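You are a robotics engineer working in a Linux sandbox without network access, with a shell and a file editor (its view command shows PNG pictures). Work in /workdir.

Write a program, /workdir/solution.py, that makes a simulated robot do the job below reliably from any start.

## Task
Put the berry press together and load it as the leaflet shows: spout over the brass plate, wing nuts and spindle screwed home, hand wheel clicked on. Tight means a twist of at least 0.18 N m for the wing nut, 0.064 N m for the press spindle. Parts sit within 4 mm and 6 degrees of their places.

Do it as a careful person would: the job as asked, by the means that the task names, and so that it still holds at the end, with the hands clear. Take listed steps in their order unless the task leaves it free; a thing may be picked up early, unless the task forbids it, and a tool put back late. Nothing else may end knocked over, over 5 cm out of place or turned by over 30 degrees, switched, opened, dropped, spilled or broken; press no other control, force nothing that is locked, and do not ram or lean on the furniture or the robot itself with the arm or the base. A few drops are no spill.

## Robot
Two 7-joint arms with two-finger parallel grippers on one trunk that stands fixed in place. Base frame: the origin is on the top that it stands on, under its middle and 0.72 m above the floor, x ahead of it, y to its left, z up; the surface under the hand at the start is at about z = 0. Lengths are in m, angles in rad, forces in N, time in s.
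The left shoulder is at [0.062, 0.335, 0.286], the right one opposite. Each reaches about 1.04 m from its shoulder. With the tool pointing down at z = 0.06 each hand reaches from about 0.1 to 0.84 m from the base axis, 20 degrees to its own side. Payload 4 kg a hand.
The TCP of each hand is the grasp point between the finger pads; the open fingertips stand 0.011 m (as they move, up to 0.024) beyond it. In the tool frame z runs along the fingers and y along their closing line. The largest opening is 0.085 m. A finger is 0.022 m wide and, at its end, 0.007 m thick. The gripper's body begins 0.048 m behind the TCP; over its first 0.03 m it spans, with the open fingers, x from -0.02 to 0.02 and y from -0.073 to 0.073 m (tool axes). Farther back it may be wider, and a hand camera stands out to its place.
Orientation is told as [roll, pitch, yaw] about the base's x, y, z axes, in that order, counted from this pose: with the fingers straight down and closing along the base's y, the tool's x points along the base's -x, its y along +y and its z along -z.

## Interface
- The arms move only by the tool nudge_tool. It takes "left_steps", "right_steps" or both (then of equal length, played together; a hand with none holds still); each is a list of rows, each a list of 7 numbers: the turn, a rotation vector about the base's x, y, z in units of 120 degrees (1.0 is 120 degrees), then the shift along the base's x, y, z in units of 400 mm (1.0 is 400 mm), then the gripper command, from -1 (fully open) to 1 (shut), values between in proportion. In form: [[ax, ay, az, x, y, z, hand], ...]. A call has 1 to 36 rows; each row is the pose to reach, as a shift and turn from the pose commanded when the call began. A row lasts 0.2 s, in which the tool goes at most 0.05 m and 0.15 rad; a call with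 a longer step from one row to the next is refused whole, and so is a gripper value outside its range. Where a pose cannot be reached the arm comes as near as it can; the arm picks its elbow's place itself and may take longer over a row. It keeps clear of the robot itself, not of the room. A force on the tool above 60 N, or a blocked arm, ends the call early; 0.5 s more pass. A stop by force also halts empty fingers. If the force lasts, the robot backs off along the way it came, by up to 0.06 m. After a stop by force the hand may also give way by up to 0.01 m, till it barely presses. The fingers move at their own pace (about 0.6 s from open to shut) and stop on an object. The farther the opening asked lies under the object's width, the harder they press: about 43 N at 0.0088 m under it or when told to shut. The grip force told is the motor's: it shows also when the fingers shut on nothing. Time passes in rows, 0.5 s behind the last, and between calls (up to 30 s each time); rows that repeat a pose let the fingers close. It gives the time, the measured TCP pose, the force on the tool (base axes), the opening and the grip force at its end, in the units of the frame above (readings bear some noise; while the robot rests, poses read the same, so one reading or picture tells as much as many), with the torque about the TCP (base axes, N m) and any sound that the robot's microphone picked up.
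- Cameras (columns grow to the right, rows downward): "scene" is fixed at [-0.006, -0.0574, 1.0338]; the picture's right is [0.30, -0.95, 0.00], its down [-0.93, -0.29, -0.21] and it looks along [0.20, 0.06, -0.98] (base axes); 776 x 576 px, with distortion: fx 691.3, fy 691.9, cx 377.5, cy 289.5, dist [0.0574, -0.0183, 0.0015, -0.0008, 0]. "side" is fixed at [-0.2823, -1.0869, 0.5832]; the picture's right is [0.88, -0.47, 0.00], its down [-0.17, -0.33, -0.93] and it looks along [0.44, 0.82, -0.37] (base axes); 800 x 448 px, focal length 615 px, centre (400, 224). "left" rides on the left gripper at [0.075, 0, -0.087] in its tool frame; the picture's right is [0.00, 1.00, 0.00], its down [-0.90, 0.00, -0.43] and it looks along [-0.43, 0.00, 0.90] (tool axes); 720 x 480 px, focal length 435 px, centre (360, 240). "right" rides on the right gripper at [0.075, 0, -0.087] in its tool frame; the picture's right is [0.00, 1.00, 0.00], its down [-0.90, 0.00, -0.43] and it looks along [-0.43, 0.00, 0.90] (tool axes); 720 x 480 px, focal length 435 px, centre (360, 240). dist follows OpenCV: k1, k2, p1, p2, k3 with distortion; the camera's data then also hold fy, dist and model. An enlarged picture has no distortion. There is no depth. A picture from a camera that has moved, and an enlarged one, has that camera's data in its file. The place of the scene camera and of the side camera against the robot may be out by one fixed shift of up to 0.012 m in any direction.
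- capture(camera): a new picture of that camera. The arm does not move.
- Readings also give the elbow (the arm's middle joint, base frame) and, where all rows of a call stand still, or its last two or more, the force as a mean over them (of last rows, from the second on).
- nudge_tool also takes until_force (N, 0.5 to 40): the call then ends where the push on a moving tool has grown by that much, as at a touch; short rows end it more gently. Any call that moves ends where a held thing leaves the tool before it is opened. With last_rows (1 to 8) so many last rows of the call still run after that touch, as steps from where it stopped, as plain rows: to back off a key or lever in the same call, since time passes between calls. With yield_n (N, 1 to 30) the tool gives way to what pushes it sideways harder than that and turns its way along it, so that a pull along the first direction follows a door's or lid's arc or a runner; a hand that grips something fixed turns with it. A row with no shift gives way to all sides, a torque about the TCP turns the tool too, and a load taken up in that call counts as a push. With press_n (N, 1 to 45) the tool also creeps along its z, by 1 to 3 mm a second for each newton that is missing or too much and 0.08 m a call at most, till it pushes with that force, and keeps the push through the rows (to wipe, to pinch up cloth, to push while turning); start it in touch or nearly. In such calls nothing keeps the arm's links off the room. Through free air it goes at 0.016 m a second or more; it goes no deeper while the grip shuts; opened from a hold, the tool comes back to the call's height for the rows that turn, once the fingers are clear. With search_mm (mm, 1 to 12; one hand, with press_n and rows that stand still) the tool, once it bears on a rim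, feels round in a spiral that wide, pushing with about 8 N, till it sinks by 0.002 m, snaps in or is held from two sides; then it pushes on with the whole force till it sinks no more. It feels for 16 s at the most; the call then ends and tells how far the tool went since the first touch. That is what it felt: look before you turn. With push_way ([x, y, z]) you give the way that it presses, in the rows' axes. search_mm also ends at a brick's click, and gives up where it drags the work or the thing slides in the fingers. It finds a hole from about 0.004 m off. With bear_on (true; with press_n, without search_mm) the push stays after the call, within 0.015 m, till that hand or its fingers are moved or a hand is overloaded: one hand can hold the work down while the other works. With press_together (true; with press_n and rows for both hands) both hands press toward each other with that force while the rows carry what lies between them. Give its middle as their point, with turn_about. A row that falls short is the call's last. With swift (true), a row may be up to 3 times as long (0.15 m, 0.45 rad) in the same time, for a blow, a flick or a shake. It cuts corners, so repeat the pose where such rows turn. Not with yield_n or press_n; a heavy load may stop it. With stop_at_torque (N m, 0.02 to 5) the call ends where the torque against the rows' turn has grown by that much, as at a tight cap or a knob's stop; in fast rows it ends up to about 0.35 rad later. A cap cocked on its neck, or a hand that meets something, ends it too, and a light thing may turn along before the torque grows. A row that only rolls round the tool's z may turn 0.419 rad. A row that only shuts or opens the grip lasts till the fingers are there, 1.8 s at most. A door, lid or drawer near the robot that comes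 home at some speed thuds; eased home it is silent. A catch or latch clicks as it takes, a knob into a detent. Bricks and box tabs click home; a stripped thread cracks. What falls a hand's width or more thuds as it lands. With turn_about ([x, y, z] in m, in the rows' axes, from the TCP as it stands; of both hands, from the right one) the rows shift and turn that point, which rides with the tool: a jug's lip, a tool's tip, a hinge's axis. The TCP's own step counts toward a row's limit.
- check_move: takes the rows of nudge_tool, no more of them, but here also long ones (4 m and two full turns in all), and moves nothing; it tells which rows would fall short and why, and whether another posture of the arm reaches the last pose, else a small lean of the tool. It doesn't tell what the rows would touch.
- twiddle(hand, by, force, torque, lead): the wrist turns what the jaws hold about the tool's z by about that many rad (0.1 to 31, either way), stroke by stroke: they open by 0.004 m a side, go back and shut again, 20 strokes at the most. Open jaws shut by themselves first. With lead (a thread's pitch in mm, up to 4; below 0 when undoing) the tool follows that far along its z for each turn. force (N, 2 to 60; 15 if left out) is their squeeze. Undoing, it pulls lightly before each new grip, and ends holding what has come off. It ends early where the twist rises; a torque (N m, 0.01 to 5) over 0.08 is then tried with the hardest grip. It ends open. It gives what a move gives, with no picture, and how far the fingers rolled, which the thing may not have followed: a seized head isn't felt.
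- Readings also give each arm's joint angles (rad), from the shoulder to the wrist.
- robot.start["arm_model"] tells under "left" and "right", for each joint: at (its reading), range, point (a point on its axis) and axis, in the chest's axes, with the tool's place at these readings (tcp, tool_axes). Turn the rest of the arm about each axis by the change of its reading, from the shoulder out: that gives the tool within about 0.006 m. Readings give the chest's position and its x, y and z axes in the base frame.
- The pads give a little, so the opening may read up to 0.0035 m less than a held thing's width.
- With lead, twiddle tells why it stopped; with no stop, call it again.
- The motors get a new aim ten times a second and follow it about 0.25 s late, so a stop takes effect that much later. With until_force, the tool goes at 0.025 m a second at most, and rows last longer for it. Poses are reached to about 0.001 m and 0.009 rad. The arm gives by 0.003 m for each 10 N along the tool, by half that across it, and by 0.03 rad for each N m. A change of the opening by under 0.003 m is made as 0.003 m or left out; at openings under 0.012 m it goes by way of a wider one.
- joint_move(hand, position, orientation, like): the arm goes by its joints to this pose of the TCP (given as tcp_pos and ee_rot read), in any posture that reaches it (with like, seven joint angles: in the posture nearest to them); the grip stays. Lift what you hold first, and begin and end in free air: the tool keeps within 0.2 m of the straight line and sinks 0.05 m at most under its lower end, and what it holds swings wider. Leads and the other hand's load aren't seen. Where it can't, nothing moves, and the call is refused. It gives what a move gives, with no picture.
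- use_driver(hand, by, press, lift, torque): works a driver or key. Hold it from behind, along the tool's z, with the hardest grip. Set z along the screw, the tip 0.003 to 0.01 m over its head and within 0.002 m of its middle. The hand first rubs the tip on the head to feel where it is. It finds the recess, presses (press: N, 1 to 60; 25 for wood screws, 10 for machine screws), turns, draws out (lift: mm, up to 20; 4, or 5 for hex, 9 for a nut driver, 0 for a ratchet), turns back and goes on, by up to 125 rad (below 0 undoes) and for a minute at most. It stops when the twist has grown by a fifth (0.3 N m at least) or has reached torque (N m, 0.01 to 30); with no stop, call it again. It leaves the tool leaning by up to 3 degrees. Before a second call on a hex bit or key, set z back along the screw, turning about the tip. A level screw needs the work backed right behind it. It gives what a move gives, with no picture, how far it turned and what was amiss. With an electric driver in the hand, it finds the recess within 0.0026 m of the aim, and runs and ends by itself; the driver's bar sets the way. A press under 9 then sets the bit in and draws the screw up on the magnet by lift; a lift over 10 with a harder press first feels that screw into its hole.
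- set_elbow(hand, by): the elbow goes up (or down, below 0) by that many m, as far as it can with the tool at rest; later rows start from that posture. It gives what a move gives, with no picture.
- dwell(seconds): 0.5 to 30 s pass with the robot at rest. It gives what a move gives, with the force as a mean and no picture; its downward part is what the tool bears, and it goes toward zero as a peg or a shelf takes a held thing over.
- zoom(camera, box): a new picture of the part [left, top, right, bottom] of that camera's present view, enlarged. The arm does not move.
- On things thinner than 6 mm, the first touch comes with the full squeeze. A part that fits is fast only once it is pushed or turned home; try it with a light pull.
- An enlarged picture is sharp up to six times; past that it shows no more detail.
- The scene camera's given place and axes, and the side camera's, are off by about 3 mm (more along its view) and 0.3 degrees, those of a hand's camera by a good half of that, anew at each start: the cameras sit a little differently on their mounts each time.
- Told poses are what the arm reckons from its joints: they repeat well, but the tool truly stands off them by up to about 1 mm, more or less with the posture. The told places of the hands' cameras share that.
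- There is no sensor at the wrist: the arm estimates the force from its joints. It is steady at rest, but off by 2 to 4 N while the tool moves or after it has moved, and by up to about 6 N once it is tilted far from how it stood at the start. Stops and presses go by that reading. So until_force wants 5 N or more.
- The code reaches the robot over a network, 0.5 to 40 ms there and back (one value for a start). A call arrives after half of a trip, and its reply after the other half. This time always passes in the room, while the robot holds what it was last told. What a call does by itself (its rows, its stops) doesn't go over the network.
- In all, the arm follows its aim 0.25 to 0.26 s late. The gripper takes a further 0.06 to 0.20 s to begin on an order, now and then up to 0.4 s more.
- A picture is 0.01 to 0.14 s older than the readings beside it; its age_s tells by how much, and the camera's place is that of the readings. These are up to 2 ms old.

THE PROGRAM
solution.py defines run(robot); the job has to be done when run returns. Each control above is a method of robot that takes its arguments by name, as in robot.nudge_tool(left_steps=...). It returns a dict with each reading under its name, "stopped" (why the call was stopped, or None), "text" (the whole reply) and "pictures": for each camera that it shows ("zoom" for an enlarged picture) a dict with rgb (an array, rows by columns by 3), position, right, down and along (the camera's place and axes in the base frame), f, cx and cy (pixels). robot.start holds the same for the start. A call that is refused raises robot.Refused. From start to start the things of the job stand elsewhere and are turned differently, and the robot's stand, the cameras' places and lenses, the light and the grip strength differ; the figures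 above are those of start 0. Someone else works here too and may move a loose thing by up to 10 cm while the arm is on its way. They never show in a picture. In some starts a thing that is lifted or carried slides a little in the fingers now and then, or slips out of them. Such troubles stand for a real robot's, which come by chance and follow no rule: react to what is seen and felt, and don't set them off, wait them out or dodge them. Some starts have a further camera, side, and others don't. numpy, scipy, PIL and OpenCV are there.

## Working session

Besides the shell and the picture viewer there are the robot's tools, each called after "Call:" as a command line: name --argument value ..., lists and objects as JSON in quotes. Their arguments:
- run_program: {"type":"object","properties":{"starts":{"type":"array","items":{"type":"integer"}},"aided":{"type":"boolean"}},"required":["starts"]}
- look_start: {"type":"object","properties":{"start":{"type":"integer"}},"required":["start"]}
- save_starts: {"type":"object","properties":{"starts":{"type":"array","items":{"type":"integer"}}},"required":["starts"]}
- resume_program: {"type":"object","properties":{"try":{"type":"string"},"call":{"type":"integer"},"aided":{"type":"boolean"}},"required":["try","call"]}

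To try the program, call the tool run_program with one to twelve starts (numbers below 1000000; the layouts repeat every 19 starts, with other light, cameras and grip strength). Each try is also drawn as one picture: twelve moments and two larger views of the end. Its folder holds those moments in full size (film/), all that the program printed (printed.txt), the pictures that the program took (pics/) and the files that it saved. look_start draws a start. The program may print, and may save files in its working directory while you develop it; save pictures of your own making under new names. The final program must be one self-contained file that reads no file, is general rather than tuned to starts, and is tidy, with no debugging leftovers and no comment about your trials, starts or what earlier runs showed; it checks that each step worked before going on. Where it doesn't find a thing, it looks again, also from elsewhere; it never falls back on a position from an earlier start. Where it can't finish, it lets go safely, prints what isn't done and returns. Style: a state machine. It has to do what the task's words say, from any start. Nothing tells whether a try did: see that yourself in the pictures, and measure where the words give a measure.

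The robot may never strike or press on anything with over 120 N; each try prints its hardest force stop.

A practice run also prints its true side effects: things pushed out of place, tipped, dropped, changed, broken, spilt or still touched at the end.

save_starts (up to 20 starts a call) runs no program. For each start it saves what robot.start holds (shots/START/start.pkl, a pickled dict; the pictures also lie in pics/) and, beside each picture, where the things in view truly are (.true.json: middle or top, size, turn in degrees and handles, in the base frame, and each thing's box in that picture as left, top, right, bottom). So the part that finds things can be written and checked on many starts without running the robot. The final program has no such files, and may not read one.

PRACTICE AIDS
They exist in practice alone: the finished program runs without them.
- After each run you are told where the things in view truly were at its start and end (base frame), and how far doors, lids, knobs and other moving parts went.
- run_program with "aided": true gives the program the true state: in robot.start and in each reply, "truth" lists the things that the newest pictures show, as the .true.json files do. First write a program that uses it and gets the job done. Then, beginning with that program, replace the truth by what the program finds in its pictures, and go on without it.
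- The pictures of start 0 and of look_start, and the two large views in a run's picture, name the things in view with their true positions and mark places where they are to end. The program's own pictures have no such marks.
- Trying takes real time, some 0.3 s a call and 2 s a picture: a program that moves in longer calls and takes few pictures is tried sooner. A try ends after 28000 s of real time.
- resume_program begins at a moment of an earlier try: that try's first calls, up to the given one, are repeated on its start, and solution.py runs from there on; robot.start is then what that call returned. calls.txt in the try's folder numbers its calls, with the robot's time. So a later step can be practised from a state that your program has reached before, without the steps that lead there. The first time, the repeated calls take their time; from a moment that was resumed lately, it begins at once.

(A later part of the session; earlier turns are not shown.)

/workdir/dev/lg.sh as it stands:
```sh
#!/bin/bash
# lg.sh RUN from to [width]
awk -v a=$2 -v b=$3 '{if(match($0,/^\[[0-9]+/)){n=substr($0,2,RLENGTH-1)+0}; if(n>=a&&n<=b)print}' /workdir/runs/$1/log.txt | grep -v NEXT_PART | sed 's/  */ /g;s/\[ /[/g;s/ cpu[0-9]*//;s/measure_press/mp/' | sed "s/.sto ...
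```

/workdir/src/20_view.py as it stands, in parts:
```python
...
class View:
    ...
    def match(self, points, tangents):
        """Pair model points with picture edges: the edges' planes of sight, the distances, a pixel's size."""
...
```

Call:
run_program --starts '[57,58,59,60,61,62,63,64,65,66,67,68]'

```text
start 57: the program ran to its end; ended at 1187 s after 831 calls; force stops 0; side effects: none; picture: runs/028_start57/film.png
truly, at the start (base frame, m): press foot middle [0.298, -0.034, 0.07], turned -92.0 degrees; juice pan middle [0.364, 0.184, 0.022], turned 174.0 degrees; strainer plate middle [0.209, 0.131, 0.015], turned -17.0 degrees; slatted cage middle [0.215, 0.292, 0.04], turned 26.0 degrees; berry pouch middle [0.214, -0.212, 0.025], turned 1.0 degrees; press plate middle [0.168, -0.3, 0.012], turned -87.0 degrees; thrust block middle [0.244, -0.31, 0.021], turned 135.0 degrees; press yoke middle [0.392, -0.249, 0.019], turned 172.0 degrees; wing nut middle [0.313, -0.422, 0.02], turned 4.0 degrees; wing nut middle [0.392, -0.19, 0.01], turned -52.0 degrees; press spindle middle [0.476, -0.336, 0.017], turned -22.0 degrees; hand wheel middle [0.486, 0.251, 0.019], turned 1.0 degrees; right berry press parts board middle [0.344, -0.315, 0.019], turned -103.0 degrees; berry press leaflet middle [0.623, -0.021, 0.133], turned -90.0 degrees; left berry press parts board middle [0.355, 0.239, 0.005], turned -88.0 degrees
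truly, at the end (base frame, m): press foot middle [0.298, -0.033, 0.07], turned -91.0 degrees; juice pan middle [0.291, -0.034, 0.026], turned -92.0 degrees; strainer plate middle [0.305, -0.034, 0.025], turned -42.0 degrees; slatted cage middle [0.305, -0.034, 0.052], turned 51.0 degrees; berry pouch middle [0.303, -0.033, 0.05], turned -24.0 degrees; press plate middle [0.306, -0.034, 0.08], turned -174.0 degrees; thrust block middle [0.305, -0.034, 0.089], turned 179.0 degrees; press yoke middle [0.304, -0.034, 0.121], turned -91.0 degrees; wing nut middle [0.306, 0.035, 0.133], turned 172.0 degrees; wing nut middle [0.303, -0.103, 0.133], turned 58.0 degrees; press spindle middle [0.304, -0.034, 0.137], turned -110.0 degrees; hand wheel middle [0.304, -0.034, 0.169], turned -47.0 degrees; right berry press parts board middle [0.343, -0.315, 0.019], turned -103.0 degrees; left berry press parts board middle [0.355, 0.239, 0.005], turned -88.0 degrees; berry press leaflet middle [0.623, -0.021, 0.133], turned -90.0 degrees
337 lower Setback: the wing nut does not go down into its place.
607 hand_over Setback: the right arm did not arrive (stopped in row 16 (right hand): the held thing left the tool; the commanded pose is now the measured one).
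689 carry Setback: the left arm finds no way to bring the press spindle to the press.
REFUSED joint_move was refused: it found no way there; nothing moved
REFUSED joint_move was refused: it found no way there; nothing moved
The press is together and loaded.
fitted 11/11 real 2254 cpu 186

start 58: the program ran to its end; ended at 984 s after 692 calls; force stops 0; side effects: none; picture: runs/028_start58/film.png
truly, at the start (base frame, m): press foot middle [0.214, 0.059, 0.07], turned -179.0 degrees; juice pan middle [0.38, 0.223, 0.022], turned -101.0 degrees; strainer plate middle [0.217, 0.226, 0.017], turned -175.0 degrees; slatted cage middle [0.164, 0.431, 0.036], turned -78.0 degrees; berry pouch middle [0.207, -0.084, 0.028], turned -23.0 degrees; press plate middle [0.195, -0.355, 0.012], turned 17.0 degrees; thrust block middle [0.13, -0.214, 0.011], turned 42.0 degrees; press yoke middle [0.435, -0.269, 0.019], turned 106.0 degrees; wing nut middle [0.276, -0.198, 0.02], turned 97.0 degrees; wing nut middle [0.263, -0.301, 0.02], turned -26.0 degrees; press spindle middle [0.332, -0.301, 0.019], turned -31.0 degrees; hand wheel middle [0.4, 0.403, 0.019], turned -90.0 degrees; berry press leaflet middle [0.572, 0.07, 0.133], turned -90.0 degrees; left berry press parts board middle [0.31, 0.323, 0.005], turned -90.0 degrees; right berry press parts board middle [0.297, -0.19, 0.019], turned -90.0 degrees
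truly, at the end (base frame, m): press foot middle [0.214, 0.06, 0.07], turned -180.0 degrees; juice pan middle [0.213, 0.066, 0.026], turned -180.0 degrees; strainer plate middle [0.214, 0.053, 0.025], turned 171.0 degrees; slatted cage middle [0.214, 0.053, 0.052], turned -100.0 degrees; berry pouch middle [0.214, 0.054, 0.05], turned -29.0 degrees; press plate middle [0.215, 0.053, 0.08], turned -73.0 degrees; thrust block middle [0.215, 0.052, 0.089], turned -12.0 degrees; press yoke middle [0.215, 0.053, 0.121], turned 1.0 degrees; wing nut middle [0.145, 0.052, 0.133], turned -151.0 degrees; wing nut middle [0.283, 0.053, 0.133], turned 151.0 degrees; press spindle middle [0.215, 0.053, 0.137], turned 119.0 degrees; hand wheel middle [0.215, 0.053, 0.169], turned -151.0 degrees; left berry press parts board middle [0.31, 0.323, 0.005], turned -90.0 degrees; berry press leaflet middle [0.572, 0.07, 0.133], turned -90.0 degrees; right berry press parts board middle [0.297, -0.19, 0.019], turned -90.0 degrees
552 carry Setback: the left arm finds no way to bring the press spindle to the press.
The press is together and loaded.
fitted 11/11 real 1940 cpu 137

start 59: the program ran to its end; ended at 1037 s after 710 calls; force stops 0; side effects: none; picture: runs/028_start59/film.png
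truly, at the start (base frame, m): press foot middle [0.317, 0.103, 0.07], turned -159.0 degrees; juice pan middle [0.37, 0.319, 0.022], turned -154.0 degrees; strainer plate middle [0.24, 0.277, 0.017], turned -88.0 degrees; slatted cage middle [0.186, 0.443, 0.036], turned 126.0 degrees; berry pouch middle [0.197, -0.058, 0.023], turned 56.0 degrees; press plate middle [0.165, -0.166, 0.012], turned 51.0 degrees; thrust block middle [0.201, -0.308, 0.011], turned 3.0 degrees; press yoke middle [0.325, -0.139, 0.019], turned -54.0 degrees; wing nut middle [0.453, -0.249, 0.02], turned 70.0 degrees; wing nut middle [0.432, -0.185, 0.02], turned -74.0 degrees; press spindle middle [0.496, 0.007, 0.013], turned 70.0 degrees; hand wheel middle [0.477, 0.479, 0.019], turned -32.0 degrees; right berry press parts board middle [0.357, -0.145, 0.019], turned -90.0 degrees; berry press leaflet middle [0.622, 0.12, 0.133], turned -90.0 degrees; left berry press parts board middle [0.357, 0.383, 0.005], turned -87.0 degrees
truly, at the end (base frame, m): press foot middle [0.317, 0.103, 0.07], turned -159.0 degrees; juice pan middle [0.315, 0.108, 0.026], turned -159.0 degrees; strainer plate middle [0.32, 0.097, 0.025], turned -105.0 degrees; slatted cage middle [0.32, 0.098, 0.052], turned 125.0 degrees; berry pouch middle [0.319, 0.096, 0.05], turned 101.0 degrees; press plate middle [0.321, 0.097, 0.08], turned 88.0 degrees; thrust block middle [0.321, 0.097, 0.089], turned 14.0 degrees; press yoke middle [0.319, 0.097, 0.121], turned 21.0 degrees; wing nut middle [0.255, 0.072, 0.133], turned -106.0 degrees; wing nut middle [0.384, 0.121, 0.133], turned 156.0 degrees; press spindle middle [0.319, 0.097, 0.137], turned -6.0 degrees; hand wheel middle [0.319, 0.097, 0.169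], turned -93.0 degrees; right berry press parts board middle [0.357, -0.145, 0.019], turned -90.0 degrees; berry press leaflet middle [0.622, 0.12, 0.133], turned -90.0 degrees; left berry press parts board middle [0.357, 0.383, 0.005], turned -87.0 degrees
55 pick Setback: the fingers met something on the way to the juice pan.
68 aim Setback: the juice pan is not to be seen where it was expected.
The press is together and loaded.
fitted 11/11 real 1990 cpu 159

start 60: the program ran to its end; ended at 980 s after 682 calls; force stops 0; side effects: none; picture: runs/028_start60/film.png
truly, at the start (base frame, m): press foot middle [0.279, -0.042, 0.07], turned -167.0 degrees; juice pan middle [0.353, 0.169, 0.022], turned -50.0 degrees; strainer plate middle [0.204, 0.19, 0.015], turned 80.0 degrees; slatted cage middle [0.197, 0.334, 0.036], turned 134.0 degrees; berry pouch middle [0.248, -0.222, 0.028], turned -113.0 degrees; press plate middle [0.253, -0.459, 0.012], turned -16.0 degrees; thrust block middle [0.179, -0.363, 0.011], turned -56.0 degrees; press yoke middle [0.351, -0.409, 0.019], turned -77.0 degrees; wing nut middle [0.473, -0.266, 0.02], turned -40.0 degrees; wing nut middle [0.399, -0.236, 0.02], turned -116.0 degrees; press spindle middle [0.379, -0.143, 0.011], turned 90.0 degrees; hand wheel middle [0.376, 0.368, 0.015], turned -76.0 degrees; berry press leaflet middle [0.622, -0.03, 0.133], turned -90.0 degrees; left berry press parts board middle [0.357, 0.235, 0.005], turned -90.0 degrees; right berry press parts board middle [0.368, -0.303, 0.019], turned -90.0 degrees
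truly, at the end (base frame, m): press foot middle [0.279, -0.042, 0.07], turned -167.0 degrees; juice pan middle [0.277, -0.036, 0.026], turned -167.0 degrees; strainer plate middle [0.28, -0.049, 0.025], turned 71.0 degrees; slatted cage middle [0.28, -0.048, 0.052], turned -132.0 degrees; berry pouch middle [0.28, -0.048, 0.05], turned -75.0 degrees; press plate middle [0.281, -0.048, 0.08], turned 76.0 degrees; thrust block middle [0.281, -0.048, 0.089], turned -114.0 degrees; press yoke middle [0.28, -0.048, 0.121], turned 13.0 degrees; wing nut middle [0.348, -0.034, 0.133], turned 63.0 degrees; wing nut middle [0.213, -0.064, 0.133], turned 61.0 degrees; press spindle middle [0.28, -0.048, 0.137], turned -98.0 degrees; hand wheel middle [0.28, -0.048, 0.169], turned -84.0 degrees; berry press leaflet middle [0.622, -0.03, 0.133], turned -90.0 degrees; left berry press parts board middle [0.357, 0.235, 0.005], turned -90.0 degrees; right berry press parts board middle [0.368, -0.303, 0.019], turned -90.0 degrees
195 pick Setback: the press plate is no longer where it was seen.
The press is together and loaded.
fitted 11/11 real 1899 cpu 153

start 61: the program ran to its end; ended at 1057 s after 715 calls; force stops 0; side effects: none; picture: runs/028_start61/film.png
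truly, at the start (base frame, m): press foot middle [0.317, 0.02, 0.07], turned -90.0 degrees; juice pan middle [0.402, 0.221, 0.022], turned -155.0 degrees; strainer plate middle [0.225, 0.217, 0.017], turned 161.0 degrees; slatted cage middle [0.208, 0.353, 0.04], turned -150.0 degrees; berry pouch middle [0.178, -0.194, 0.018], turned 80.0 degrees; press plate middle [0.193, -0.325, 0.017], turned 25.0 degrees; thrust block middle [0.206, -0.397, 0.011], turned -13.0 degrees; press yoke middle [0.347, -0.308, 0.019], turned -120.0 degrees; wing nut middle [0.512, -0.218, 0.01], turned -154.0 degrees; wing nut middle [0.338, -0.111, 0.011], turned -93.0 degrees; press spindle middle [0.454, -0.358, 0.017], turned -151.0 degrees; hand wheel middle [0.411, 0.412, 0.019], turned 11.0 degrees; berry press leaflet middle [0.622, 0.02, 0.133], turned -90.0 degrees; right berry press parts board middle [0.357, -0.245, 0.019], turned -90.0 degrees; left berry press parts board middle [0.322, 0.298, 0.005], turned -87.0 degrees
truly, at the end (base frame, m): press foot middle [0.317, 0.02, 0.07], turned -90.0 degrees; juice pan middle [0.311, 0.02, 0.026], turned -91.0 degrees; strainer plate middle [0.324, 0.02, 0.025], turned 152.0 degrees; slatted cage middle [0.324, 0.019, 0.052], turned 148.0 degrees; berry pouch middle [0.323, 0.019, 0.05], turned 81.0 degrees; press plate middle [0.324, 0.019, 0.08], turned -54.0 degrees; thrust block middle [0.324, 0.019, 0.089], turned 134.0 degrees; press yoke middle [0.324, 0.02, 0.121], turned -90.0 degrees; wing nut middle [0.324, 0.089, 0.133], turned -108.0 degrees; wing nut middle [0.324, -0.049, 0.133], turned 144.0 degrees; press spindle middle [0.324, 0.02, 0.137], turned 103.0 degrees; hand wheel middle [0.324, 0.02,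 0.169], turned -45.0 degrees; berry press leaflet middle [0.622, 0.02, 0.133], turned -90.0 degrees; left berry press parts board middle [0.322, 0.298, 0.005], turned -87.0 degrees; right berry press parts board middle [0.357, -0.245, 0.019], turned -90.0 degrees
313 hand_over Setback: the wing nut cannot be passed on and has to be put down.
460 hand_over Setback: the wing nut cannot be passed on and has to be put down.
The press is together and loaded.
fitted 11/11 real 2054 cpu 146

start 62: the program ran to its end; ended at 1146 s after 772 calls; force stops 0; side effects: none; picture: runs/028_start62/film.png
truly, at the start (base frame, m): press foot middle [0.362, -0.056, 0.07], turned 96.0 degrees; juice pan middle [0.423, 0.163, 0.022], turned -171.0 degrees; strainer plate middle [0.168, 0.149, 0.007], turned -50.0 degrees; slatted cage middle [0.209, 0.289, 0.038], turned 52.0 degrees; berry pouch middle [0.225, -0.185, 0.028], turned -114.0 degrees; press plate middle [0.191, -0.405, 0.017], turned 136.0 degrees; thrust block middle [0.183, -0.301, 0.011], turned 28.0 degrees; press yoke middle [0.328, -0.397, 0.019], turned 98.0 degrees; wing nut middle [0.512, -0.346, 0.008], turned 76.0 degrees; wing nut middle [0.443, -0.276, 0.02], turned -166.0 degrees; press spindle middle [0.507, -0.384, 0.019], turned 18.0 degrees; hand wheel middle [0.447, 0.344, 0.019], turned 7.0 degrees; berry press leaflet middle [0.618, -0.032, 0.133], turned -89.0 degrees; right berry press parts board middle [0.357, -0.295, 0.019], turned -90.0 degrees; left berry press parts board middle [0.361, 0.244, 0.005], turned -91.0 degrees
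truly, at the end (base frame, m): press foot middle [0.361, -0.056, 0.07], turned 96.0 degrees; juice pan middle [0.368, -0.056, 0.026], turned 97.0 degrees; strainer plate middle [0.354, -0.057, 0.025], turned -31.0 degrees; slatted cage middle [0.354, -0.057, 0.052], turned 135.0 degrees; berry pouch middle [0.353, -0.058, 0.05], turned -102.0 degrees; press plate middle [0.355, -0.057, 0.08], turned -174.0 degrees; thrust block middle [0.355, -0.058, 0.089], turned -42.0 degrees; press yoke middle [0.354, -0.057, 0.121], turned -84.0 degrees; wing nut middle [0.347, 0.012, 0.133], turned 45.0 degrees; wing nut middle [0.361, -0.126, 0.133], turned -30.0 degrees; press spindle middle [0.354, -0.057, 0.137], turned 84.0 degrees; hand wheel middle [0.354, -0.057, 0.169], turned -45.0 degrees; berry press leaflet middle [0.618, -0.032, 0.133], turned -89.0 degrees; left berry press parts board middle [0.361, 0.244, 0.005], turned -91.0 degrees; right berry press parts board middle [0.357, -0.295, 0.019], turned -90.0 degrees
310 shove Setback: the wing nut had to be pushed into the open.
478 shove Setback: the wing nut had to be pushed into the open.
The press is together and loaded.
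fitted 11/11 real 2155 cpu 196

start 63: the program ran to its end; ended at 992 s after 693 calls; force stops 0; side effects: none; picture: runs/028_start63/film.png
truly, at the start (base frame, m): press foot middle [0.239, 0.066, 0.07], turned -76.0 degrees; juice pan middle [0.425, 0.215, 0.022], turned 108.0 degrees; strainer plate middle [0.206, 0.26, 0.015], turned -48.0 degrees; slatted cage middle [0.224, 0.404, 0.04], turned -130.0 degrees; berry pouch middle [0.257, -0.123, 0.028], turned -75.0 degrees; press plate middle [0.177, -0.268, 0.012], turned 80.0 degrees; thrust block middle [0.22, -0.339, 0.011], turned -15.0 degrees; press yoke middle [0.47, -0.236, 0.019], turned -176.0 degrees; wing nut middle [0.372, -0.165, 0.02], turned -132.0 degrees; wing nut middle [0.38, -0.063, 0.012], turned 128.0 degrees; press spindle middle [0.502, -0.29, 0.016], turned -9.0 degrees; hand wheel middle [0.432, 0.437, 0.019], turned -174.0 degrees; berry press leaflet middle [0.621, 0.045, 0.133], turned -90.0 degrees; right berry press parts board middle [0.357, -0.195, 0.019], turned -90.0 degrees; left berry press parts board middle [0.355, 0.323, 0.005], turned -85.0 degrees
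truly, at the end (base frame, m): press foot middle [0.239, 0.066, 0.07], turned -76.0 degrees; juice pan middle [0.234, 0.064, 0.026], turned -77.0 degrees; strainer plate middle [0.244, 0.068, 0.025], turned 55.0 degrees; slatted cage middle [0.245, 0.067, 0.052], turned 158.0 degrees; berry pouch middle [0.245, 0.068, 0.05], turned -42.0 degrees; press plate middle [0.246, 0.067, 0.08], turned -17.0 degrees; thrust block middle [0.246, 0.067, 0.089], turned -136.0 degrees; press yoke middle [0.246, 0.068, 0.121], turned -76.0 degrees; wing nut middle [0.263, 0.001, 0.133], turned -18.0 degrees; wing nut middle [0.229, 0.135, 0.133], turned -98.0 degrees; press spindle middle [0.246, 0.068, 0.137], turned 35.0 degrees; hand wheel middle [0.246, 0.068, 0.169], turned 111.0 degrees; left berry press parts board middle [0.355, 0.323, 0.005], turned -85.0 degrees; berry press leaflet middle [0.621, 0.045, 0.133], turned -90.0 degrees; right berry press parts board middle [0.357, -0.195, 0.019], turned -90.0 degrees
413 pick Setback: the wing nut is no longer where it was seen.
The press is together and loaded.
fitted 11/11 real 1916 cpu 140

start 64: the program ran to its end; ended at 1036 s after 706 calls; force stops 0; side effects: none; picture: runs/028_start64/film.png
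truly, at the start (base frame, m): press foot middle [0.344, 0.129, 0.07], turned -111.0 degrees; juice pan middle [0.352, 0.378, 0.022], turned 56.0 degrees; strainer plate middle [0.197, 0.32, 0.014], turned -177.0 degrees; slatted cage middle [0.171, 0.468, 0.036], turned 35.0 degrees; berry pouch middle [0.2, -0.04, 0.024], turned 54.0 degrees; press plate middle [0.221, -0.263, 0.022], turned -165.0 degrees; thrust block middle [0.203, -0.179, 0.016], turned -169.0 degrees; press yoke middle [0.342, -0.145, 0.019], turned -90.0 degrees; wing nut middle [0.291, -0.003, 0.007], turned -157.0 degrees; wing nut middle [0.39, -0.014, 0.01], turned 161.0 degrees; press spindle middle [0.588, -0.154, 0.012], turned -18.0 degrees; hand wheel middle [0.364, 0.514, 0.019], turned 151.0 degrees; left berry press parts board middle [0.349, 0.408, 0.005], turned -83.0 degrees; right berry press parts board middle [0.357, -0.145, 0.019], turned -90.0 degrees; berry press leaflet middle [0.616, 0.162, 0.133], turned -90.0 degrees
truly, at the end (base frame, m): press foot middle [0.344, 0.129, 0.07], turned -111.0 degrees; juice pan middle [0.339, 0.132, 0.026], turned -111.0 degrees; strainer plate middle [0.35, 0.128, 0.025], turned -132.0 degrees; slatted cage middle [0.351, 0.127, 0.052], turned -115.0 degrees; berry pouch middle [0.35, 0.127, 0.05], turned 27.0 degrees; press plate middle [0.351, 0.126, 0.08], turned -136.0 degrees; thrust block middle [0.351, 0.126, 0.089], turned 97.0 degrees; press yoke middle [0.351, 0.126, 0.121], turned -111.0 degrees; wing nut middle [0.375, 0.191, 0.133], turned 142.0 degrees; wing nut middle [0.326, 0.062, 0.133], turned -120.0 degrees; press spindle middle [0.351, 0.126, 0.137], turned 150.0 degrees; hand wheel middle [0.351, 0.126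, 0.169], turned 75.0 degrees; berry press leaflet middle [0.616, 0.162, 0.133], turned -90.0 degrees; left berry press parts board middle [0.349, 0.408, 0.005], turned -83.0 degrees; right berry press parts board middle [0.357, -0.145, 0.019], turned -90.0 degrees
230 pick Setback: the thrust block is no longer where it was seen.
The press is together and loaded.
fitted 11/11 real 2047 cpu 161

start 65: the program ran to its end; ended at 1175 s after 820 calls; force stops 0; side effects: none; picture: runs/028_start65/film.png
truly, at the start (base frame, m): press foot middle [0.252, 0.048, 0.07], turned 42.0 degrees; juice pan middle [0.422, 0.278, 0.022], turned -11.0 degrees; strainer plate middle [0.209, 0.266, 0.017], turned -120.0 degrees; slatted cage middle [0.245, 0.462, 0.04], turned -139.0 degrees; berry pouch middle [0.28, -0.181, 0.028], turned -85.0 degrees; press plate middle [0.183, -0.2, 0.012], turned 102.0 degrees; thrust block middle [0.258, -0.353, 0.011], turned -23.0 degrees; press yoke middle [0.316, -0.272, 0.019], turned 156.0 degrees; wing nut middle [0.474, -0.11, 0.02], turned -76.0 degrees; wing nut middle [0.373, -0.119, 0.02], turned 102.0 degrees; press spindle middle [0.498, -0.174, 0.019], turned -27.0 degrees; hand wheel middle [0.361, 0.457, 0.019], turned -95.0 degrees; right berry press parts board middle [0.357, -0.195, 0.019], turned -90.0 degrees; berry press leaflet middle [0.624, 0.119, 0.133], turned -90.0 degrees; left berry press parts board middle [0.339, 0.361, 0.005], turned -93.0 degrees
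truly, at the end (base frame, m): press foot middle [0.252, 0.048, 0.07], turned 42.0 degrees; juice pan middle [0.254, 0.044, 0.026], turned 41.0 degrees; strainer plate middle [0.246, 0.055, 0.025], turned -119.0 degrees; slatted cage middle [0.247, 0.055, 0.052], turned 99.0 degrees; berry pouch middle [0.248, 0.053, 0.05], turned -59.0 degrees; press plate middle [0.247, 0.054, 0.08], turned 98.0 degrees; thrust block middle [0.248, 0.054, 0.089], turned 49.0 degrees; press yoke middle [0.248, 0.052, 0.121], turned -138.0 degrees; wing nut middle [0.299, 0.099, 0.133], turned -36.0 degrees; wing nut middle [0.196, 0.007, 0.133], turned -106.0 degrees; press spindle middle [0.248, 0.052, 0.137], turned -6.0 degrees; hand wheel middle [0.248, 0.052, 0.169], turned 172.0 degrees; berry press leaflet middle [0.624, 0.119, 0.133], turned -90.0 degrees; left berry press parts board middle [0.339, 0.361, 0.005], turned -93.0 degrees; right berry press parts board middle [0.357, -0.195, 0.019], turned -90.0 degrees
100 carry Setback: the strainer plate no longer sits in the fingers.
666 pick Setback: the hand wheel did not come up with the hand.
730 carry Setback: the left arm did not arrive (stopped in row 4 (left hand): the held thing left the tool; the commanded pose is now the measured one).
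The press is together and loaded.
fitted 11/11 real 2243 cpu 235

start 66: the program ran to its end; ended at 1065 s after 721 calls; force stops 0; side effects: none; picture: runs/028_start66/film.png
truly, at the start (base frame, m): press foot middle [0.235, -0.04, 0.07], turned -23.0 degrees; juice pan middle [0.314, 0.316, 0.022], turned 88.0 degrees; strainer plate middle [0.255, 0.17, 0.017], turned -117.0 degrees; slatted cage middle [0.169, 0.315, 0.035], turned -136.0 degrees; berry pouch middle [0.2, -0.2, 0.024], turned -122.0 degrees; press plate middle [0.262, -0.303, 0.022], turned -90.0 degrees; thrust block middle [0.208, -0.401, 0.018], turned 54.0 degrees; press yoke middle [0.342, -0.295, 0.019], turned -90.0 degrees; wing nut middle [0.507, -0.305, 0.013], turned -12.0 degrees; wing nut middle [0.475, -0.216, 0.02], turned -166.0 degrees; press spindle middle [0.457, -0.422, 0.015], turned -54.0 degrees; hand wheel middle [0.456, 0.168, 0.019], turned 11.0 degrees; berry press leaflet middle [0.629, 0.0, 0.133], turned -90.0 degrees; right berry press parts board middle [0.357, -0.295, 0.019], turned -90.0 degrees; left berry press parts board middle [0.349, 0.276, 0.005], turned -86.0 degrees
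truly, at the end (base frame, m): press foot middle [0.235, -0.04, 0.07], turned -23.0 degrees; juice pan middle [0.233, -0.046, 0.026], turned -23.0 degrees; strainer plate middle [0.238, -0.035, 0.025], turned -147.0 degrees; slatted cage middle [0.238, -0.035, 0.052], turned 7.0 degrees; berry pouch middle [0.238, -0.034, 0.05], turned -154.0 degrees; press plate middle [0.239, -0.034, 0.08], turned -27.0 degrees; thrust block middle [0.238, -0.035, 0.089], turned -90.0 degrees; press yoke middle [0.238, -0.033, 0.121], turned 157.0 degrees; wing nut middle [0.175, -0.007, 0.133], turned -105.0 degrees; wing nut middle [0.302, -0.061, 0.133], turned -118.0 degrees; press spindle middle [0.238, -0.033, 0.137], turned 45.0 degrees; hand wheel middle [0.238, -0.033, 0.169], turned -32.0 degrees; left berry press parts board middle [0.349, 0.276, 0.005], turned -86.0 degrees; berry press leaflet middle [0.629, 0.0, 0.133], turned -90.0 degrees; right berry press parts board middle [0.357, -0.295, 0.019], turned -90.0 degrees
127 carry Setback: the right arm did not arrive (stopped in row 5 (right hand): the held thing left the tool; the commanded pose is now the measured one).
366 hand_over Setback: the wing nut cannot be passed on and has to be put down.
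The press is together and loaded.
fitted 11/11 real 2120 cpu 184

start 67: the program ran to its end; ended at 1004 s after 687 calls; force stops 0; side effects: none; picture: runs/028_start67/film.png
truly, at the start (base frame, m): press foot middle [0.318, -0.02, 0.07], turned 144.0 degrees; juice pan middle [0.378, 0.22, 0.022], turned -25.0 degrees; strainer plate middle [0.209, 0.206, 0.017], turned -92.0 degrees; slatted cage middle [0.204, 0.368, 0.036], turned -101.0 degrees; berry pouch middle [0.252, -0.192, 0.028], turned 78.0 degrees; press plate middle [0.173, -0.375, 0.012], turned -27.0 degrees; thrust block middle [0.189, -0.301, 0.011], turned 66.0 degrees; press yoke middle [0.327, -0.35, 0.019], turned 99.0 degrees; wing nut middle [0.351, -0.152, 0.007], turned -169.0 degrees; wing nut middle [0.509, -0.278, 0.012], turned -44.0 degrees; press spindle middle [0.428, -0.42, 0.015], turned -135.0 degrees; hand wheel middle [0.319, 0.365, 0.016], turned -173.0 degrees; berry press leaflet middle [0.622, -0.03, 0.133], turned -90.0 degrees; left berry press parts board middle [0.348, 0.235, 0.005], turned -94.0 degrees; right berry press parts board middle [0.357, -0.295, 0.019], turned -90.0 degrees
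truly, at the end (base frame, m): press foot middle [0.318, -0.02, 0.07], turned 145.0 degrees; juice pan middle [0.321, -0.015, 0.026], turned 144.0 degrees; strainer plate middle [0.314, -0.026, 0.025], turned -85.0 degrees; slatted cage middle [0.314, -0.027, 0.052], turned -140.0 degrees; berry pouch middle [0.313, -0.026, 0.05], turned 97.0 degrees; press plate middle [0.315, -0.027, 0.08], turned -121.0 degrees; thrust block middle [0.314, -0.027, 0.089], turned 0.0 degrees; press yoke middle [0.314, -0.025, 0.121], turned 144.0 degrees; wing nut middle [0.258, 0.014, 0.133], turned -142.0 degrees; wing nut middle [0.37, -0.066, 0.133], turned -132.0 degrees; press spindle middle [0.314, -0.025, 0.137], turned 126.0 degrees; hand wheel middle [0.314, -0.025, 0.169], turned 20.0 degrees; right berry press parts board middle [0.357, -0.295, 0.019], turned -90.0 degrees; left berry press parts board middle [0.348, 0.235, 0.005], turned -94.0 degrees; berry press leaflet middle [0.622, -0.03, 0.133], turned -90.0 degrees
308 hand_over Setback: the wing nut cannot be passed on and has to be put down.
The press is together and loaded.
fitted 11/11 real 1935 cpu 130

start 68: the program ran to its end; ended at 1037 s after 743 calls; force stops 0; side effects: none; picture: runs/028_start68/film.png
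truly, at the start (base frame, m): press foot middle [0.404, -0.02, 0.07], turned 19.0 degrees; juice pan middle [0.407, 0.171, 0.022], turned -145.0 degrees; strainer plate middle [0.246, 0.147, 0.017], turned -6.0 degrees; slatted cage middle [0.247, 0.359, 0.037], turned 32.0 degrees; berry pouch middle [0.217, -0.231, 0.028], turned 1.0 degrees; press plate middle [0.25, -0.314, 0.022], turned -98.0 degrees; thrust block middle [0.175, -0.385, 0.011], turned -36.0 degrees; press yoke middle [0.377, -0.422, 0.019], turned -68.0 degrees; wing nut middle [0.426, -0.198, 0.012], turned 114.0 degrees; wing nut middle [0.48, -0.358, 0.02], turned -41.0 degrees; press spindle middle [0.42, -0.315, 0.022], turned -73.0 degrees; hand wheel middle [0.389, 0.334, 0.019], turned -119.0 degrees; berry press leaflet middle [0.622, -0.03, 0.133], turned -90.0 degrees; right berry press parts board middle [0.345, -0.32, 0.019], turned -98.0 degrees; left berry press parts board middle [0.34, 0.219, 0.005], turned -90.0 degrees
truly, at the end (base frame, m): press foot middle [0.404, -0.02, 0.07], turned 18.0 degrees; juice pan middle [0.405, -0.025, 0.026], turned 19.0 degrees; strainer plate middle [0.401, -0.013, 0.025], turned -26.0 degrees; slatted cage middle [0.401, -0.013, 0.052], turned 7.0 degrees; berry pouch middle [0.402, -0.011, 0.05], turned 48.0 degrees; press plate middle [0.402, -0.012, 0.08], turned -51.0 degrees; thrust block middle [0.403, -0.013, 0.089], turned -4.0 degrees; press yoke middle [0.402, -0.013, 0.121], turned -161.0 degrees; wing nut middle [0.336, -0.035, 0.133], turned -118.0 degrees; wing nut middle [0.467, 0.009, 0.133], turned 41.0 degrees; press spindle middle [0.402, -0.013, 0.137], turned -27.0 degrees; hand wheel middle [0.402, -0.013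, 0.169], turned 77.0 degrees; berry press leaflet middle [0.622, -0.03, 0.133], turned -90.0 degrees; left berry press parts board middle [0.34, 0.219, 0.005], turned -90.0 degrees; right berry press parts board middle [0.345, -0.32, 0.019], turned -98.0 degrees
651 carry Setback: the left arm did not arrive (stopped in row 5 (left hand): the held thing left the tool; the commanded pose is now the measured one).
The press is together and loaded.
fitted 11/11 real 1983 cpu 157
```

View /workdir/runs/028_start57/film.png

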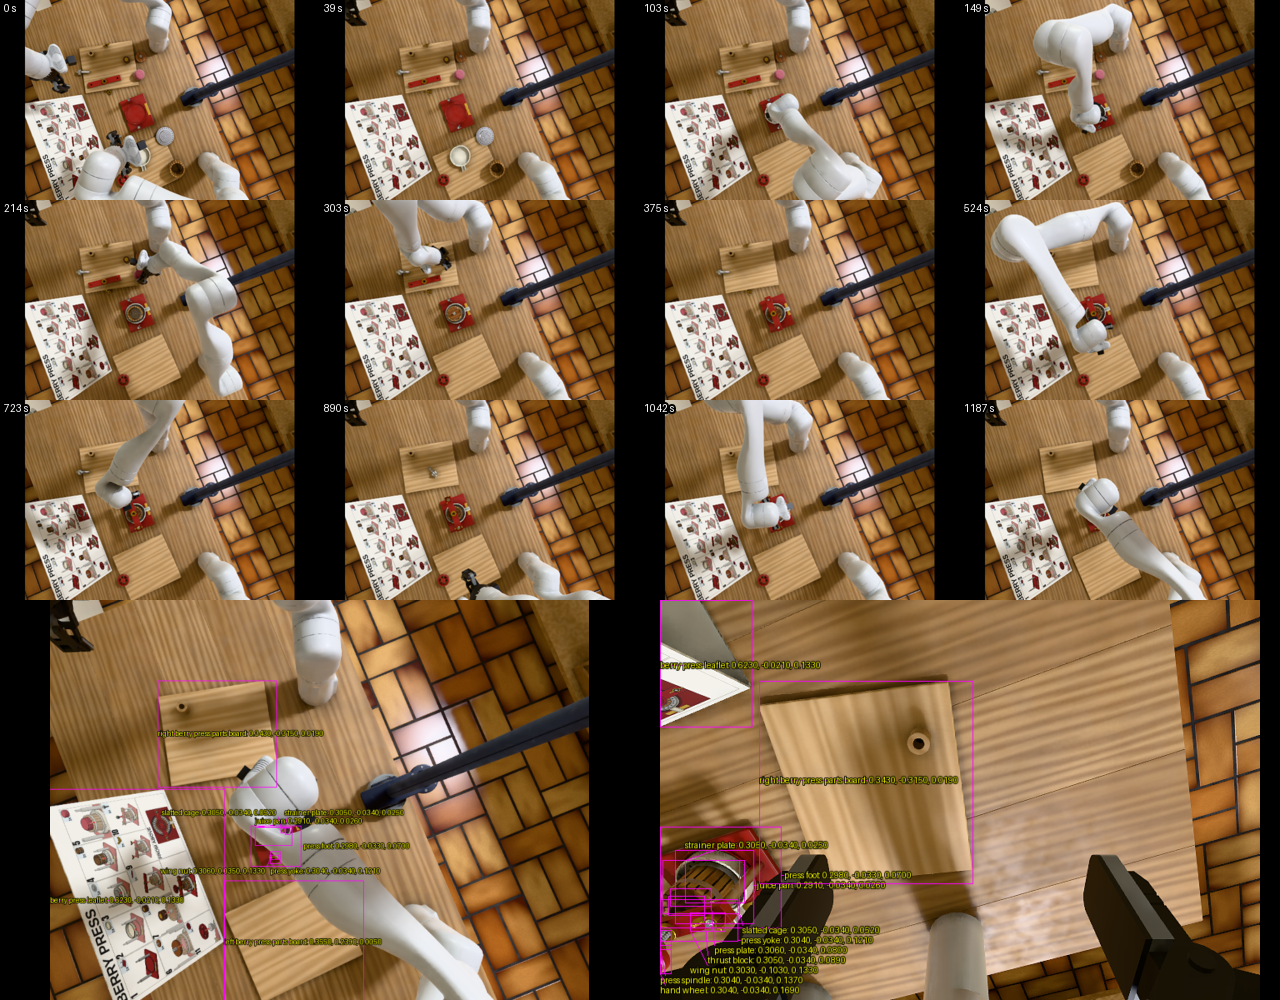

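```bash
cd /workdir; cp solution.py dev/solution_028_debug.py; cp -r src dev/src_028; cd dev; ./lg.sh 028_start57 290 380 190 | grep -v "nudge_tool .* {} \[\]" | grep -v "stop_at_torque" | cut -c1-175 | head -70
```

```text
[298 t375] LOCATE WING NUT right
 fit69 locate wing nut s 0.77 d [0.8 0. -1.6] r [-2.9 6.5 -0.3] at [312.9 -422.1 10.5] tilt 0.4 yaw 3.6 
[303 t379] PICK WING NUT right
 take right w 16 cost 0.45 final True lean 0 worldlean 0 q [-0.3 0.39 0.05 2.39 -0.04 0.36 0.45]
 fit70 take wing nut s 0.80 d [0.1 -0.3 0. ] r [-0. 0. -0.] at [313.1 -422.2 10.4] tilt 0.4 yaw 3.6 
 # 307 nudge_tool right {'until_force': 8} [] z 38.9 F [0.2 0.5 -0.5] M [-0.15 -0.06 -0.02] gap 27.6 grip 0.0 q7 0.457
 fit71 _see_held wing nut s 0.69 d [0.1 -0. 0.8] r [-0. 0. -0.] at [312.4 -421.6 9.3] tilt 0.6 yaw 3.5 
 fit72 _see_held wing nut s 0.72 d [0.1 -0. 1.3] r [-0. -0.4 0.7] at [312.1 -421.7 8.9] tilt 1.1 yaw 2.9 
 # 310 nudge_tool right {'until_force': 10} [] z 64.2 F [0.9 0.3 -0.6] M [-0.12 0.01 -0.12] gap 16.1 grip 35.1 q7 0.45
[310 t390] CARRY WING NUT right
 fit73 _see_held wing nut s 0.75 d [0.1 -0. 0.2] r [-0. 0. -0.] at [307.3 37.1 149. ] tilt 0.2 yaw -166.6 
 fit74 _see_held wing nut s 0.77 d [0.1 -0. 0.4] r [-0.4 -0.3 0.6] at [307.4 37.3 148.8] tilt 0.7 yaw -166.9 
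[316 t401] LOWER WING NUT right
 # 317 nudge_tool right {'until_force': 6} ['stopped in row 8 (right hand): FORCE'] z 167.2 F [0.4 -1.7 0.9] M [0.08 0.07 -0.07] gap 16.1 grip 35.0 q7 1.991
 fit75 _see_held wing nut s 0.77 d [-0. -0. 0.2] r [0. -0. -0.] at [307.5 36.9 142.1] tilt 0.3 yaw -166.9 
 fit76 _see_held wing nut s 0.74 d [-0. -0.1 -0.3] r [1.2 0.3 -0.6] at [307.3 36.6 142.4] tilt 1.6 yaw -167.1 
 # 320 nudge_tool right {'until_force': 6} ['stopped in row 5 (right hand): FORCE'] z 167.5 F [0. -1.6 1.6] M [0.17 -0.18 -0.01] gap 16.1 grip 36.0 q7 1.995
 fit77 _see_held wing nut s 0.73 d [-0. 0. 0.5] r [0. 0. 0.] at [308.5 37.4 142.3] tilt 0.5 yaw -166.9 
 fit78 _see_held wing nut s 0.76 d [-0. 0. -0.3] r [0.7 1.1 -1. ] at [307.9 37.1 143. ] tilt 1.4 yaw -166.5 
 # 323 nudge_tool right {'until_force': 6} ['stopped in row 6 (right hand): FORCE'] z 167.7 F [0. 0.4 1. ] M [-0.03 -0.1 -0.02] gap 16.1 grip 35.8 q7 1.977
 fit79 _see_held wing nut s 0.77 d [-0. -0. 0.] r [-0. 0. -0.] at [306.2 37.1 142.1] tilt 0.1 yaw -166.4 
 fit80 _see_held wing nut s 0.79 d [-0. 0. 0.5] r [0.2 -0.1 -0.7] at [306.5 37.1 141.6] tilt 0.5 yaw -165.9 
 # 326 nudge_tool right {'until_force': 6} ['stopped in row 6 (right hand): FORCE'] z 167.7 F [-0.3 -1. 1. ] M [0.02 -0.09 0.01] gap 16.1 grip 35.4 q7 1.988
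 fit81 _see_held wing nut s 0.77 d [-0. 0. -0.3] r [0. -0. -0.] at [308.3 38.2 142.1] tilt 0.1 yaw -165.9 
 fit82 _see_held wing nut s 0.77 d [-0. -0. -0.4] r [0.1 0. 0.5] at [308.2 38.2 142.2] tilt 0.2 yaw -166.4 
 # 329 nudge_tool right {'until_force': 6} ['stopped in row 6 (right hand): FORCE'] z 167.0 F [0.8 0. 1.4] M [-0.2 -0.06 -0.06] gap 16.1 grip 34.8 q7 1.986
 fit83 _see_held wing nut s 0.54 d [0.1 0.2 0.8] r [0. -0. 0.] at [307.6 36.6 141.9] tilt 0.2 yaw -165.9 
 fit84 _see_held wing nut s 0.74 d [-0. 0. 0.2] r [-3. 1.9 -2.5] at [307. 36.4 142.4] tilt 2.3 yaw -162.1 
 # 332 nudge_tool right {'until_force': 6} ['stopped in row 7 (right hand): FORCE'] z 167.5 F [0.1 -0.8 0.9] M [-0.05 -0.01 0.04] gap 16.1 grip 35.6 q7 1.941
 fit85 _see_held wing nut s 0.75 d [-0. 0. -0.] r [-0. -0. -0.] at [306.8 37.8 142.2] tilt 0.1 yaw -162.2 
 fit86 _see_held wing nut s 0.75 d [-0. 0. -0.2] r [0.1 0.3 -0. ] at [306.6 37.8 142.3] tilt 0.2 yaw -162.2 
 # 335 nudge_tool right {'until_force': 6} ['stopped in row 7 (right hand): FORCE'] z 167.3 F [0. -0.9 0.4] M [0.04 -0.03 0.04] gap 16.1 grip 35.3 q7 1.946
 fit87 _see_held wing nut s 0.73 d [-0. -0. 0.6] r [-0. -0. 0.] at [308.4 35.6 141.8] tilt 0.2 yaw -162.2 
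 fit88 _see_held wing nut s 0.74 d [-0. -0. -0.1] r [1.7 0.8 -0.3] at [307.9 35.2 142.4] tilt 1.9 yaw -163.0 
 [337] SETBACK in lower wing nut: the wing nut does not go down into its place
[337 t422] RECOVER WING NUT right
[337 t422] PUT_DOWN WING NUT right
 # 340 nudge_tool right {'until_force': 6} ['stopped in row 10 (right hand): FORCE'] z 38.5 F [0.3 0.1 1.4] M [-0.12 0.06 -0.01] gap 16.1 grip 34.8 q7 -0.187
[341 t432] RECOVER WING NUT right
[344 t439] AIM WING NUT right
 fit89 mp press foot s 0.64 d [-1.3 -1.8 0.1] r [0. 0. -0.] at [303.9 -34.1 0.1] tilt 0.0 yaw -91.4 
[349 t446] LOCATE WING NUT right
 fit90 locate wing nut s 0.80 d [0. 0.3 0.4] r [0.8 -0.7 -179.9] at [278.8 166.4 9.3] tilt 0.7 yaw -116.8 
[354 t453] PICK WING NUT right
 take right w 16 cost 0.45 final True lean 0 worldlean 1 q [1.11 0.8 -0.08 1.46 0.09 0.88 -0.13]
 fit91 take wing nut s 0.80 d [-0.2 -0.2 0. ] r [0. 0. -0.] at [278.7 166.6 9.2] tilt 0.7 yaw -116.8 
 # 358 nudge_tool right {'until_force': 8} [] z 38.3 F [-0.2 -1.4 1.2] M [0.17 -0.04 0. ] gap 28.8 grip 0.1 q7 -0.129
 fit92 _see_held wing nut s 0.76 d [-0.1 -0. -0.4] r [0. 0. 0.] at [278.6 167. 9.7] tilt 0.7 yaw -116.6 
 fit93 _see_held wing nut s 0.78 d [-0.1 -0. 0.2] r [0.7 -0.8 0. ] at [278.3 166.6 9.3] tilt 1.0 yaw -117.0 
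 # 361 nudge_tool right {'until_force': 10} [] z 63.7 F [0.5 -0.7 1.1] M [0.14 -0.06 -0.04] gap 16.1 grip 35.3 q7 -0.127
[361 t465] CARRY WING NUT right
 fit94 _see_held wing nut s 0.74 d [-0.1 0. 0.3] r [0. 0. 0.] at [305.9 35. 150.2] tilt 0.1 yaw 13.4 
 fit95 _see_held wing nut s 0.77 d [-0.1 -0. 0.6] r [0.7 -0.8 -0.2] at [306.2 34.8 150. ] tilt 1.0 yaw 13.2 
[366 t473] LOWER WING NUT right
 # 367 nudge_tool right {'until_force': 6} ['stopped in row 10 (right hand): FORCE'] z 160.0 F [0.1 -0.6 1.6] M [0. -0.19 -0.08] gap 16.1 grip 35.1 q7 2.033
[367 t476] START_THREAD WING NUT right
 # 368 nudge_tool right {'press_n': 3} [] z 159.4 F [0.1 -0.4 3.7] M [-0.26 -0.02 0.07] gap 16.1 grip 36.0 q7 -0.382
 # 369 nudge_tool right {'press_n': 3} [] z 159.0 F [3.7 -1.1 1.2] M [-0.16 -0.13 -0.14] gap 16.1 grip 35.2 q7 -2.049
[370 t485] SCREW WING NUT right
```

```bash
cd /workdir/dev; cat t31.py; ./lg.sh 028_start57 672 700 190 | grep -v "nudge_tool .* {} \[\]" | cut -c1-230 | head -20;  ./lg.sh 028_start58 535 560 190 | grep -v "nudge_tool .* {} \[\]" | cut -c1-230 | head -14; python t31.py 028_start57 689 | head -12; python t31.py 028_start58 552 | head -12; python - <<'E'
import glob,re,collections
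N=collections.defaultdict(list)
for f in sorted(glob.glob('../runs/02[58]_*/log.txt')):
    cur=None
    for l in open(f):
        if l.startswith('['):
            m=re.match(r'\[.*\] LOWER (.*) (left|right)',l);cur=m and m[1]
            if cur: N[cur].append(0)
        elif cur and 'until_force' in l: N[cur][-1]+=1
for k,v in N.items(): print(k,sorted(collections.Counter(v).items()))
E
```

```text
from core import *
job=job_at('../runs/'+sys.argv[1],int(sys.argv[2]));p=job.part;sc=job.scene;self=job.arm
print(self.name,self.reading('joint angles'),fmt(self.tool))
for c,t in sc.placings(self,p,self.in_hand,self.hold.width)[:4]:
    goal=pose(.026*Z)@t;then=t@[pose(),*stroke(FIRST_STROKE)];print('yaw',heading(t[:3,0])/DEG,self.route(goal,then) is not None)
    for f,r in self.DETOURS[:2]:
        for way in list(self._ways(goal,f,r))[4:6]:
            q=self.chain.follow(self.reading('joint angles'),way)
            if q: q2=self.chain.follow(q[0],stepped([goal,*then]));print('  ',f,r,q[0].round(2),q2 and q2[0].round(2))
[689 t982] CARRY PRESS SPINDLE left
 [689] SETBACK in carry press spindle: the left arm finds no way to bring the press spindle to the press
[689 t982] RECOVER PRESS SPINDLE left
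[689 t982] PUT_DOWN PRESS SPINDLE left
 # 692 nudge_tool left {'until_force': 6} ['stopped in row 10 (left hand): FORCE'] z 76.5 F [-1. 0.9 1.1] M [0.04 -0.36 0.15] gap 27.1 grip 46.9 q7 2.81
[693 t991] RECOVER PRESS SPINDLE left
REFUSED joint_move was refused: it found no way there; nothing moved
[697 t998] AIM PRESS SPINDLE left
REFUSED joint_move was refused: it found no way there; nothing moved
 fit136 mp press foot s 0.64 d [-0.7 -2.1 -0. ] r [0. 0. 0.4] at [303.8 -34.3 -0. ] tilt 0.0 yaw -91.3 
 fit137 mp press yoke s 0.69 d [-0. 0.5 0.3] r [-0. -0.3 -0.2] at [303.8 -34.6 112.4] tilt 0.6 yaw -91.2 
 # 706 joint_move left {} [] z 380.0 F [1.2 -0.3 0.2] M [0.02 -0.09 -0.03] gap 39.1 grip 0.2 q7 0.037
[552 t779] CARRY PRESS SPINDLE left
 [552] SETBACK in carry press spindle: the left arm finds no way to bring the press spindle to the press
[552 t779] RECOVER PRESS SPINDLE left
[552 t779] PUT_DOWN PRESS SPINDLE left
 # 555 nudge_tool left {'until_force': 6} ['stopped in row 9 (left hand): FORCE'] z 76.8 F [2.5 -1.2 1.3] M [0.11 0.22 0.03] gap 27.3 grip 41.2 q7 2.478
[556 t788] RECOVER PRESS SPINDLE left
 # 560 joint_move left {} [] z 379.7 F [1.5 -2.4 -1.4] M [0.34 0.11 -0.07] gap 39.2 grip 0.0 q7 0.03
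[560 t806] AIM PRESS SPINDLE left
 fit103 mp press foot s 0.60 d [0.6 0.5 -2.8] r [0. 0. 0.1] at [215. 53.6 -2.8] tilt 0.0 yaw -179.4 
 fit104 mp press yoke s 0.72 d [0.7 -0.3 -0. ] r [-0.4 -0. -0.2] at [216. 53.4 110.7] tilt 0.1 yaw 0.8 
left [ 0.382  1.087 -0.925  1.658 -1.59  -0.209  2.295] [ 371.1 -278.1   92.2] tilt 135.0 yaw -70.3
yaw 73.36223649534783 False
   (0, 0) 0 [ 0.52  0.5  -0.65  1.69 -2.81 -1.06  0.58] None
yaw 88.36223649534787 False
   (0, 0) 0 [ 0.57  0.48 -0.58  1.7  -2.86 -1.04  0.36] None
yaw 58.36223649534782 False
   (0, 0) 0 [ 0.48  0.53 -0.72  1.69 -2.77 -1.08  0.8 ] None
yaw 103.36223649534787 False
   (0, 0) 0 [ 0.62  0.47 -0.51  1.7  -2.9  -1.03  0.14] None
left [ 0.375  1.091 -0.934  1.672 -1.489 -0.211  1.888] [ 369.6 -277.2   92.7] tilt 134.5 yaw -48.0
yaw 75.49381090837828 False
   (0, 0) 0 [ 0.35  0.28 -0.86  2.05 -2.88 -0.93  0.48] None
   (0.01, 0.01) 1 [ 0.57  0.22 -0.57  2.06 -3.   -0.91  0.6 ] None
yaw 60.49381090837823 False
   (0, 0) 0 [ 0.3   0.3  -0.94  2.05 -2.85 -0.94  0.7 ] None
   (0.01, 0.01) 1 [ 0.52  0.23 -0.64  2.05 -2.97 -0.91  0.84] None
yaw 90.49381090837824 False
   (0, 0) 0 [ 0.4   0.26 -0.79  2.05 -2.92 -0.92  0.25] None
yaw 45.49381090837823 False
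   (0, 0) 0 [ 0.25  0.33 -1.01  2.05 -2.8  -0.95  0.91] None
   (0.01, 0.01) 1 [ 0.46  0.25 -0.72  2.05 -2.94 -0.92  1.06] None
JUICE PAN [(1, 24)]
STRAINER PLATE [(1, 23)]
SLATTED CAGE [(1, 24)]
BERRY POUCH [(1, 24)]
PRESS PLATE [(1, 24)]
THRUST BLOCK [(1, 23), (5, 1)]
PRESS YOKE [(1, 23)]
WING NUT [(1, 38), (2, 1), (3, 1), (4, 1), (5, 4), (7, 1)]
PRESS SPINDLE [(1, 22)]
HAND WHEEL [(1, 22)]
```

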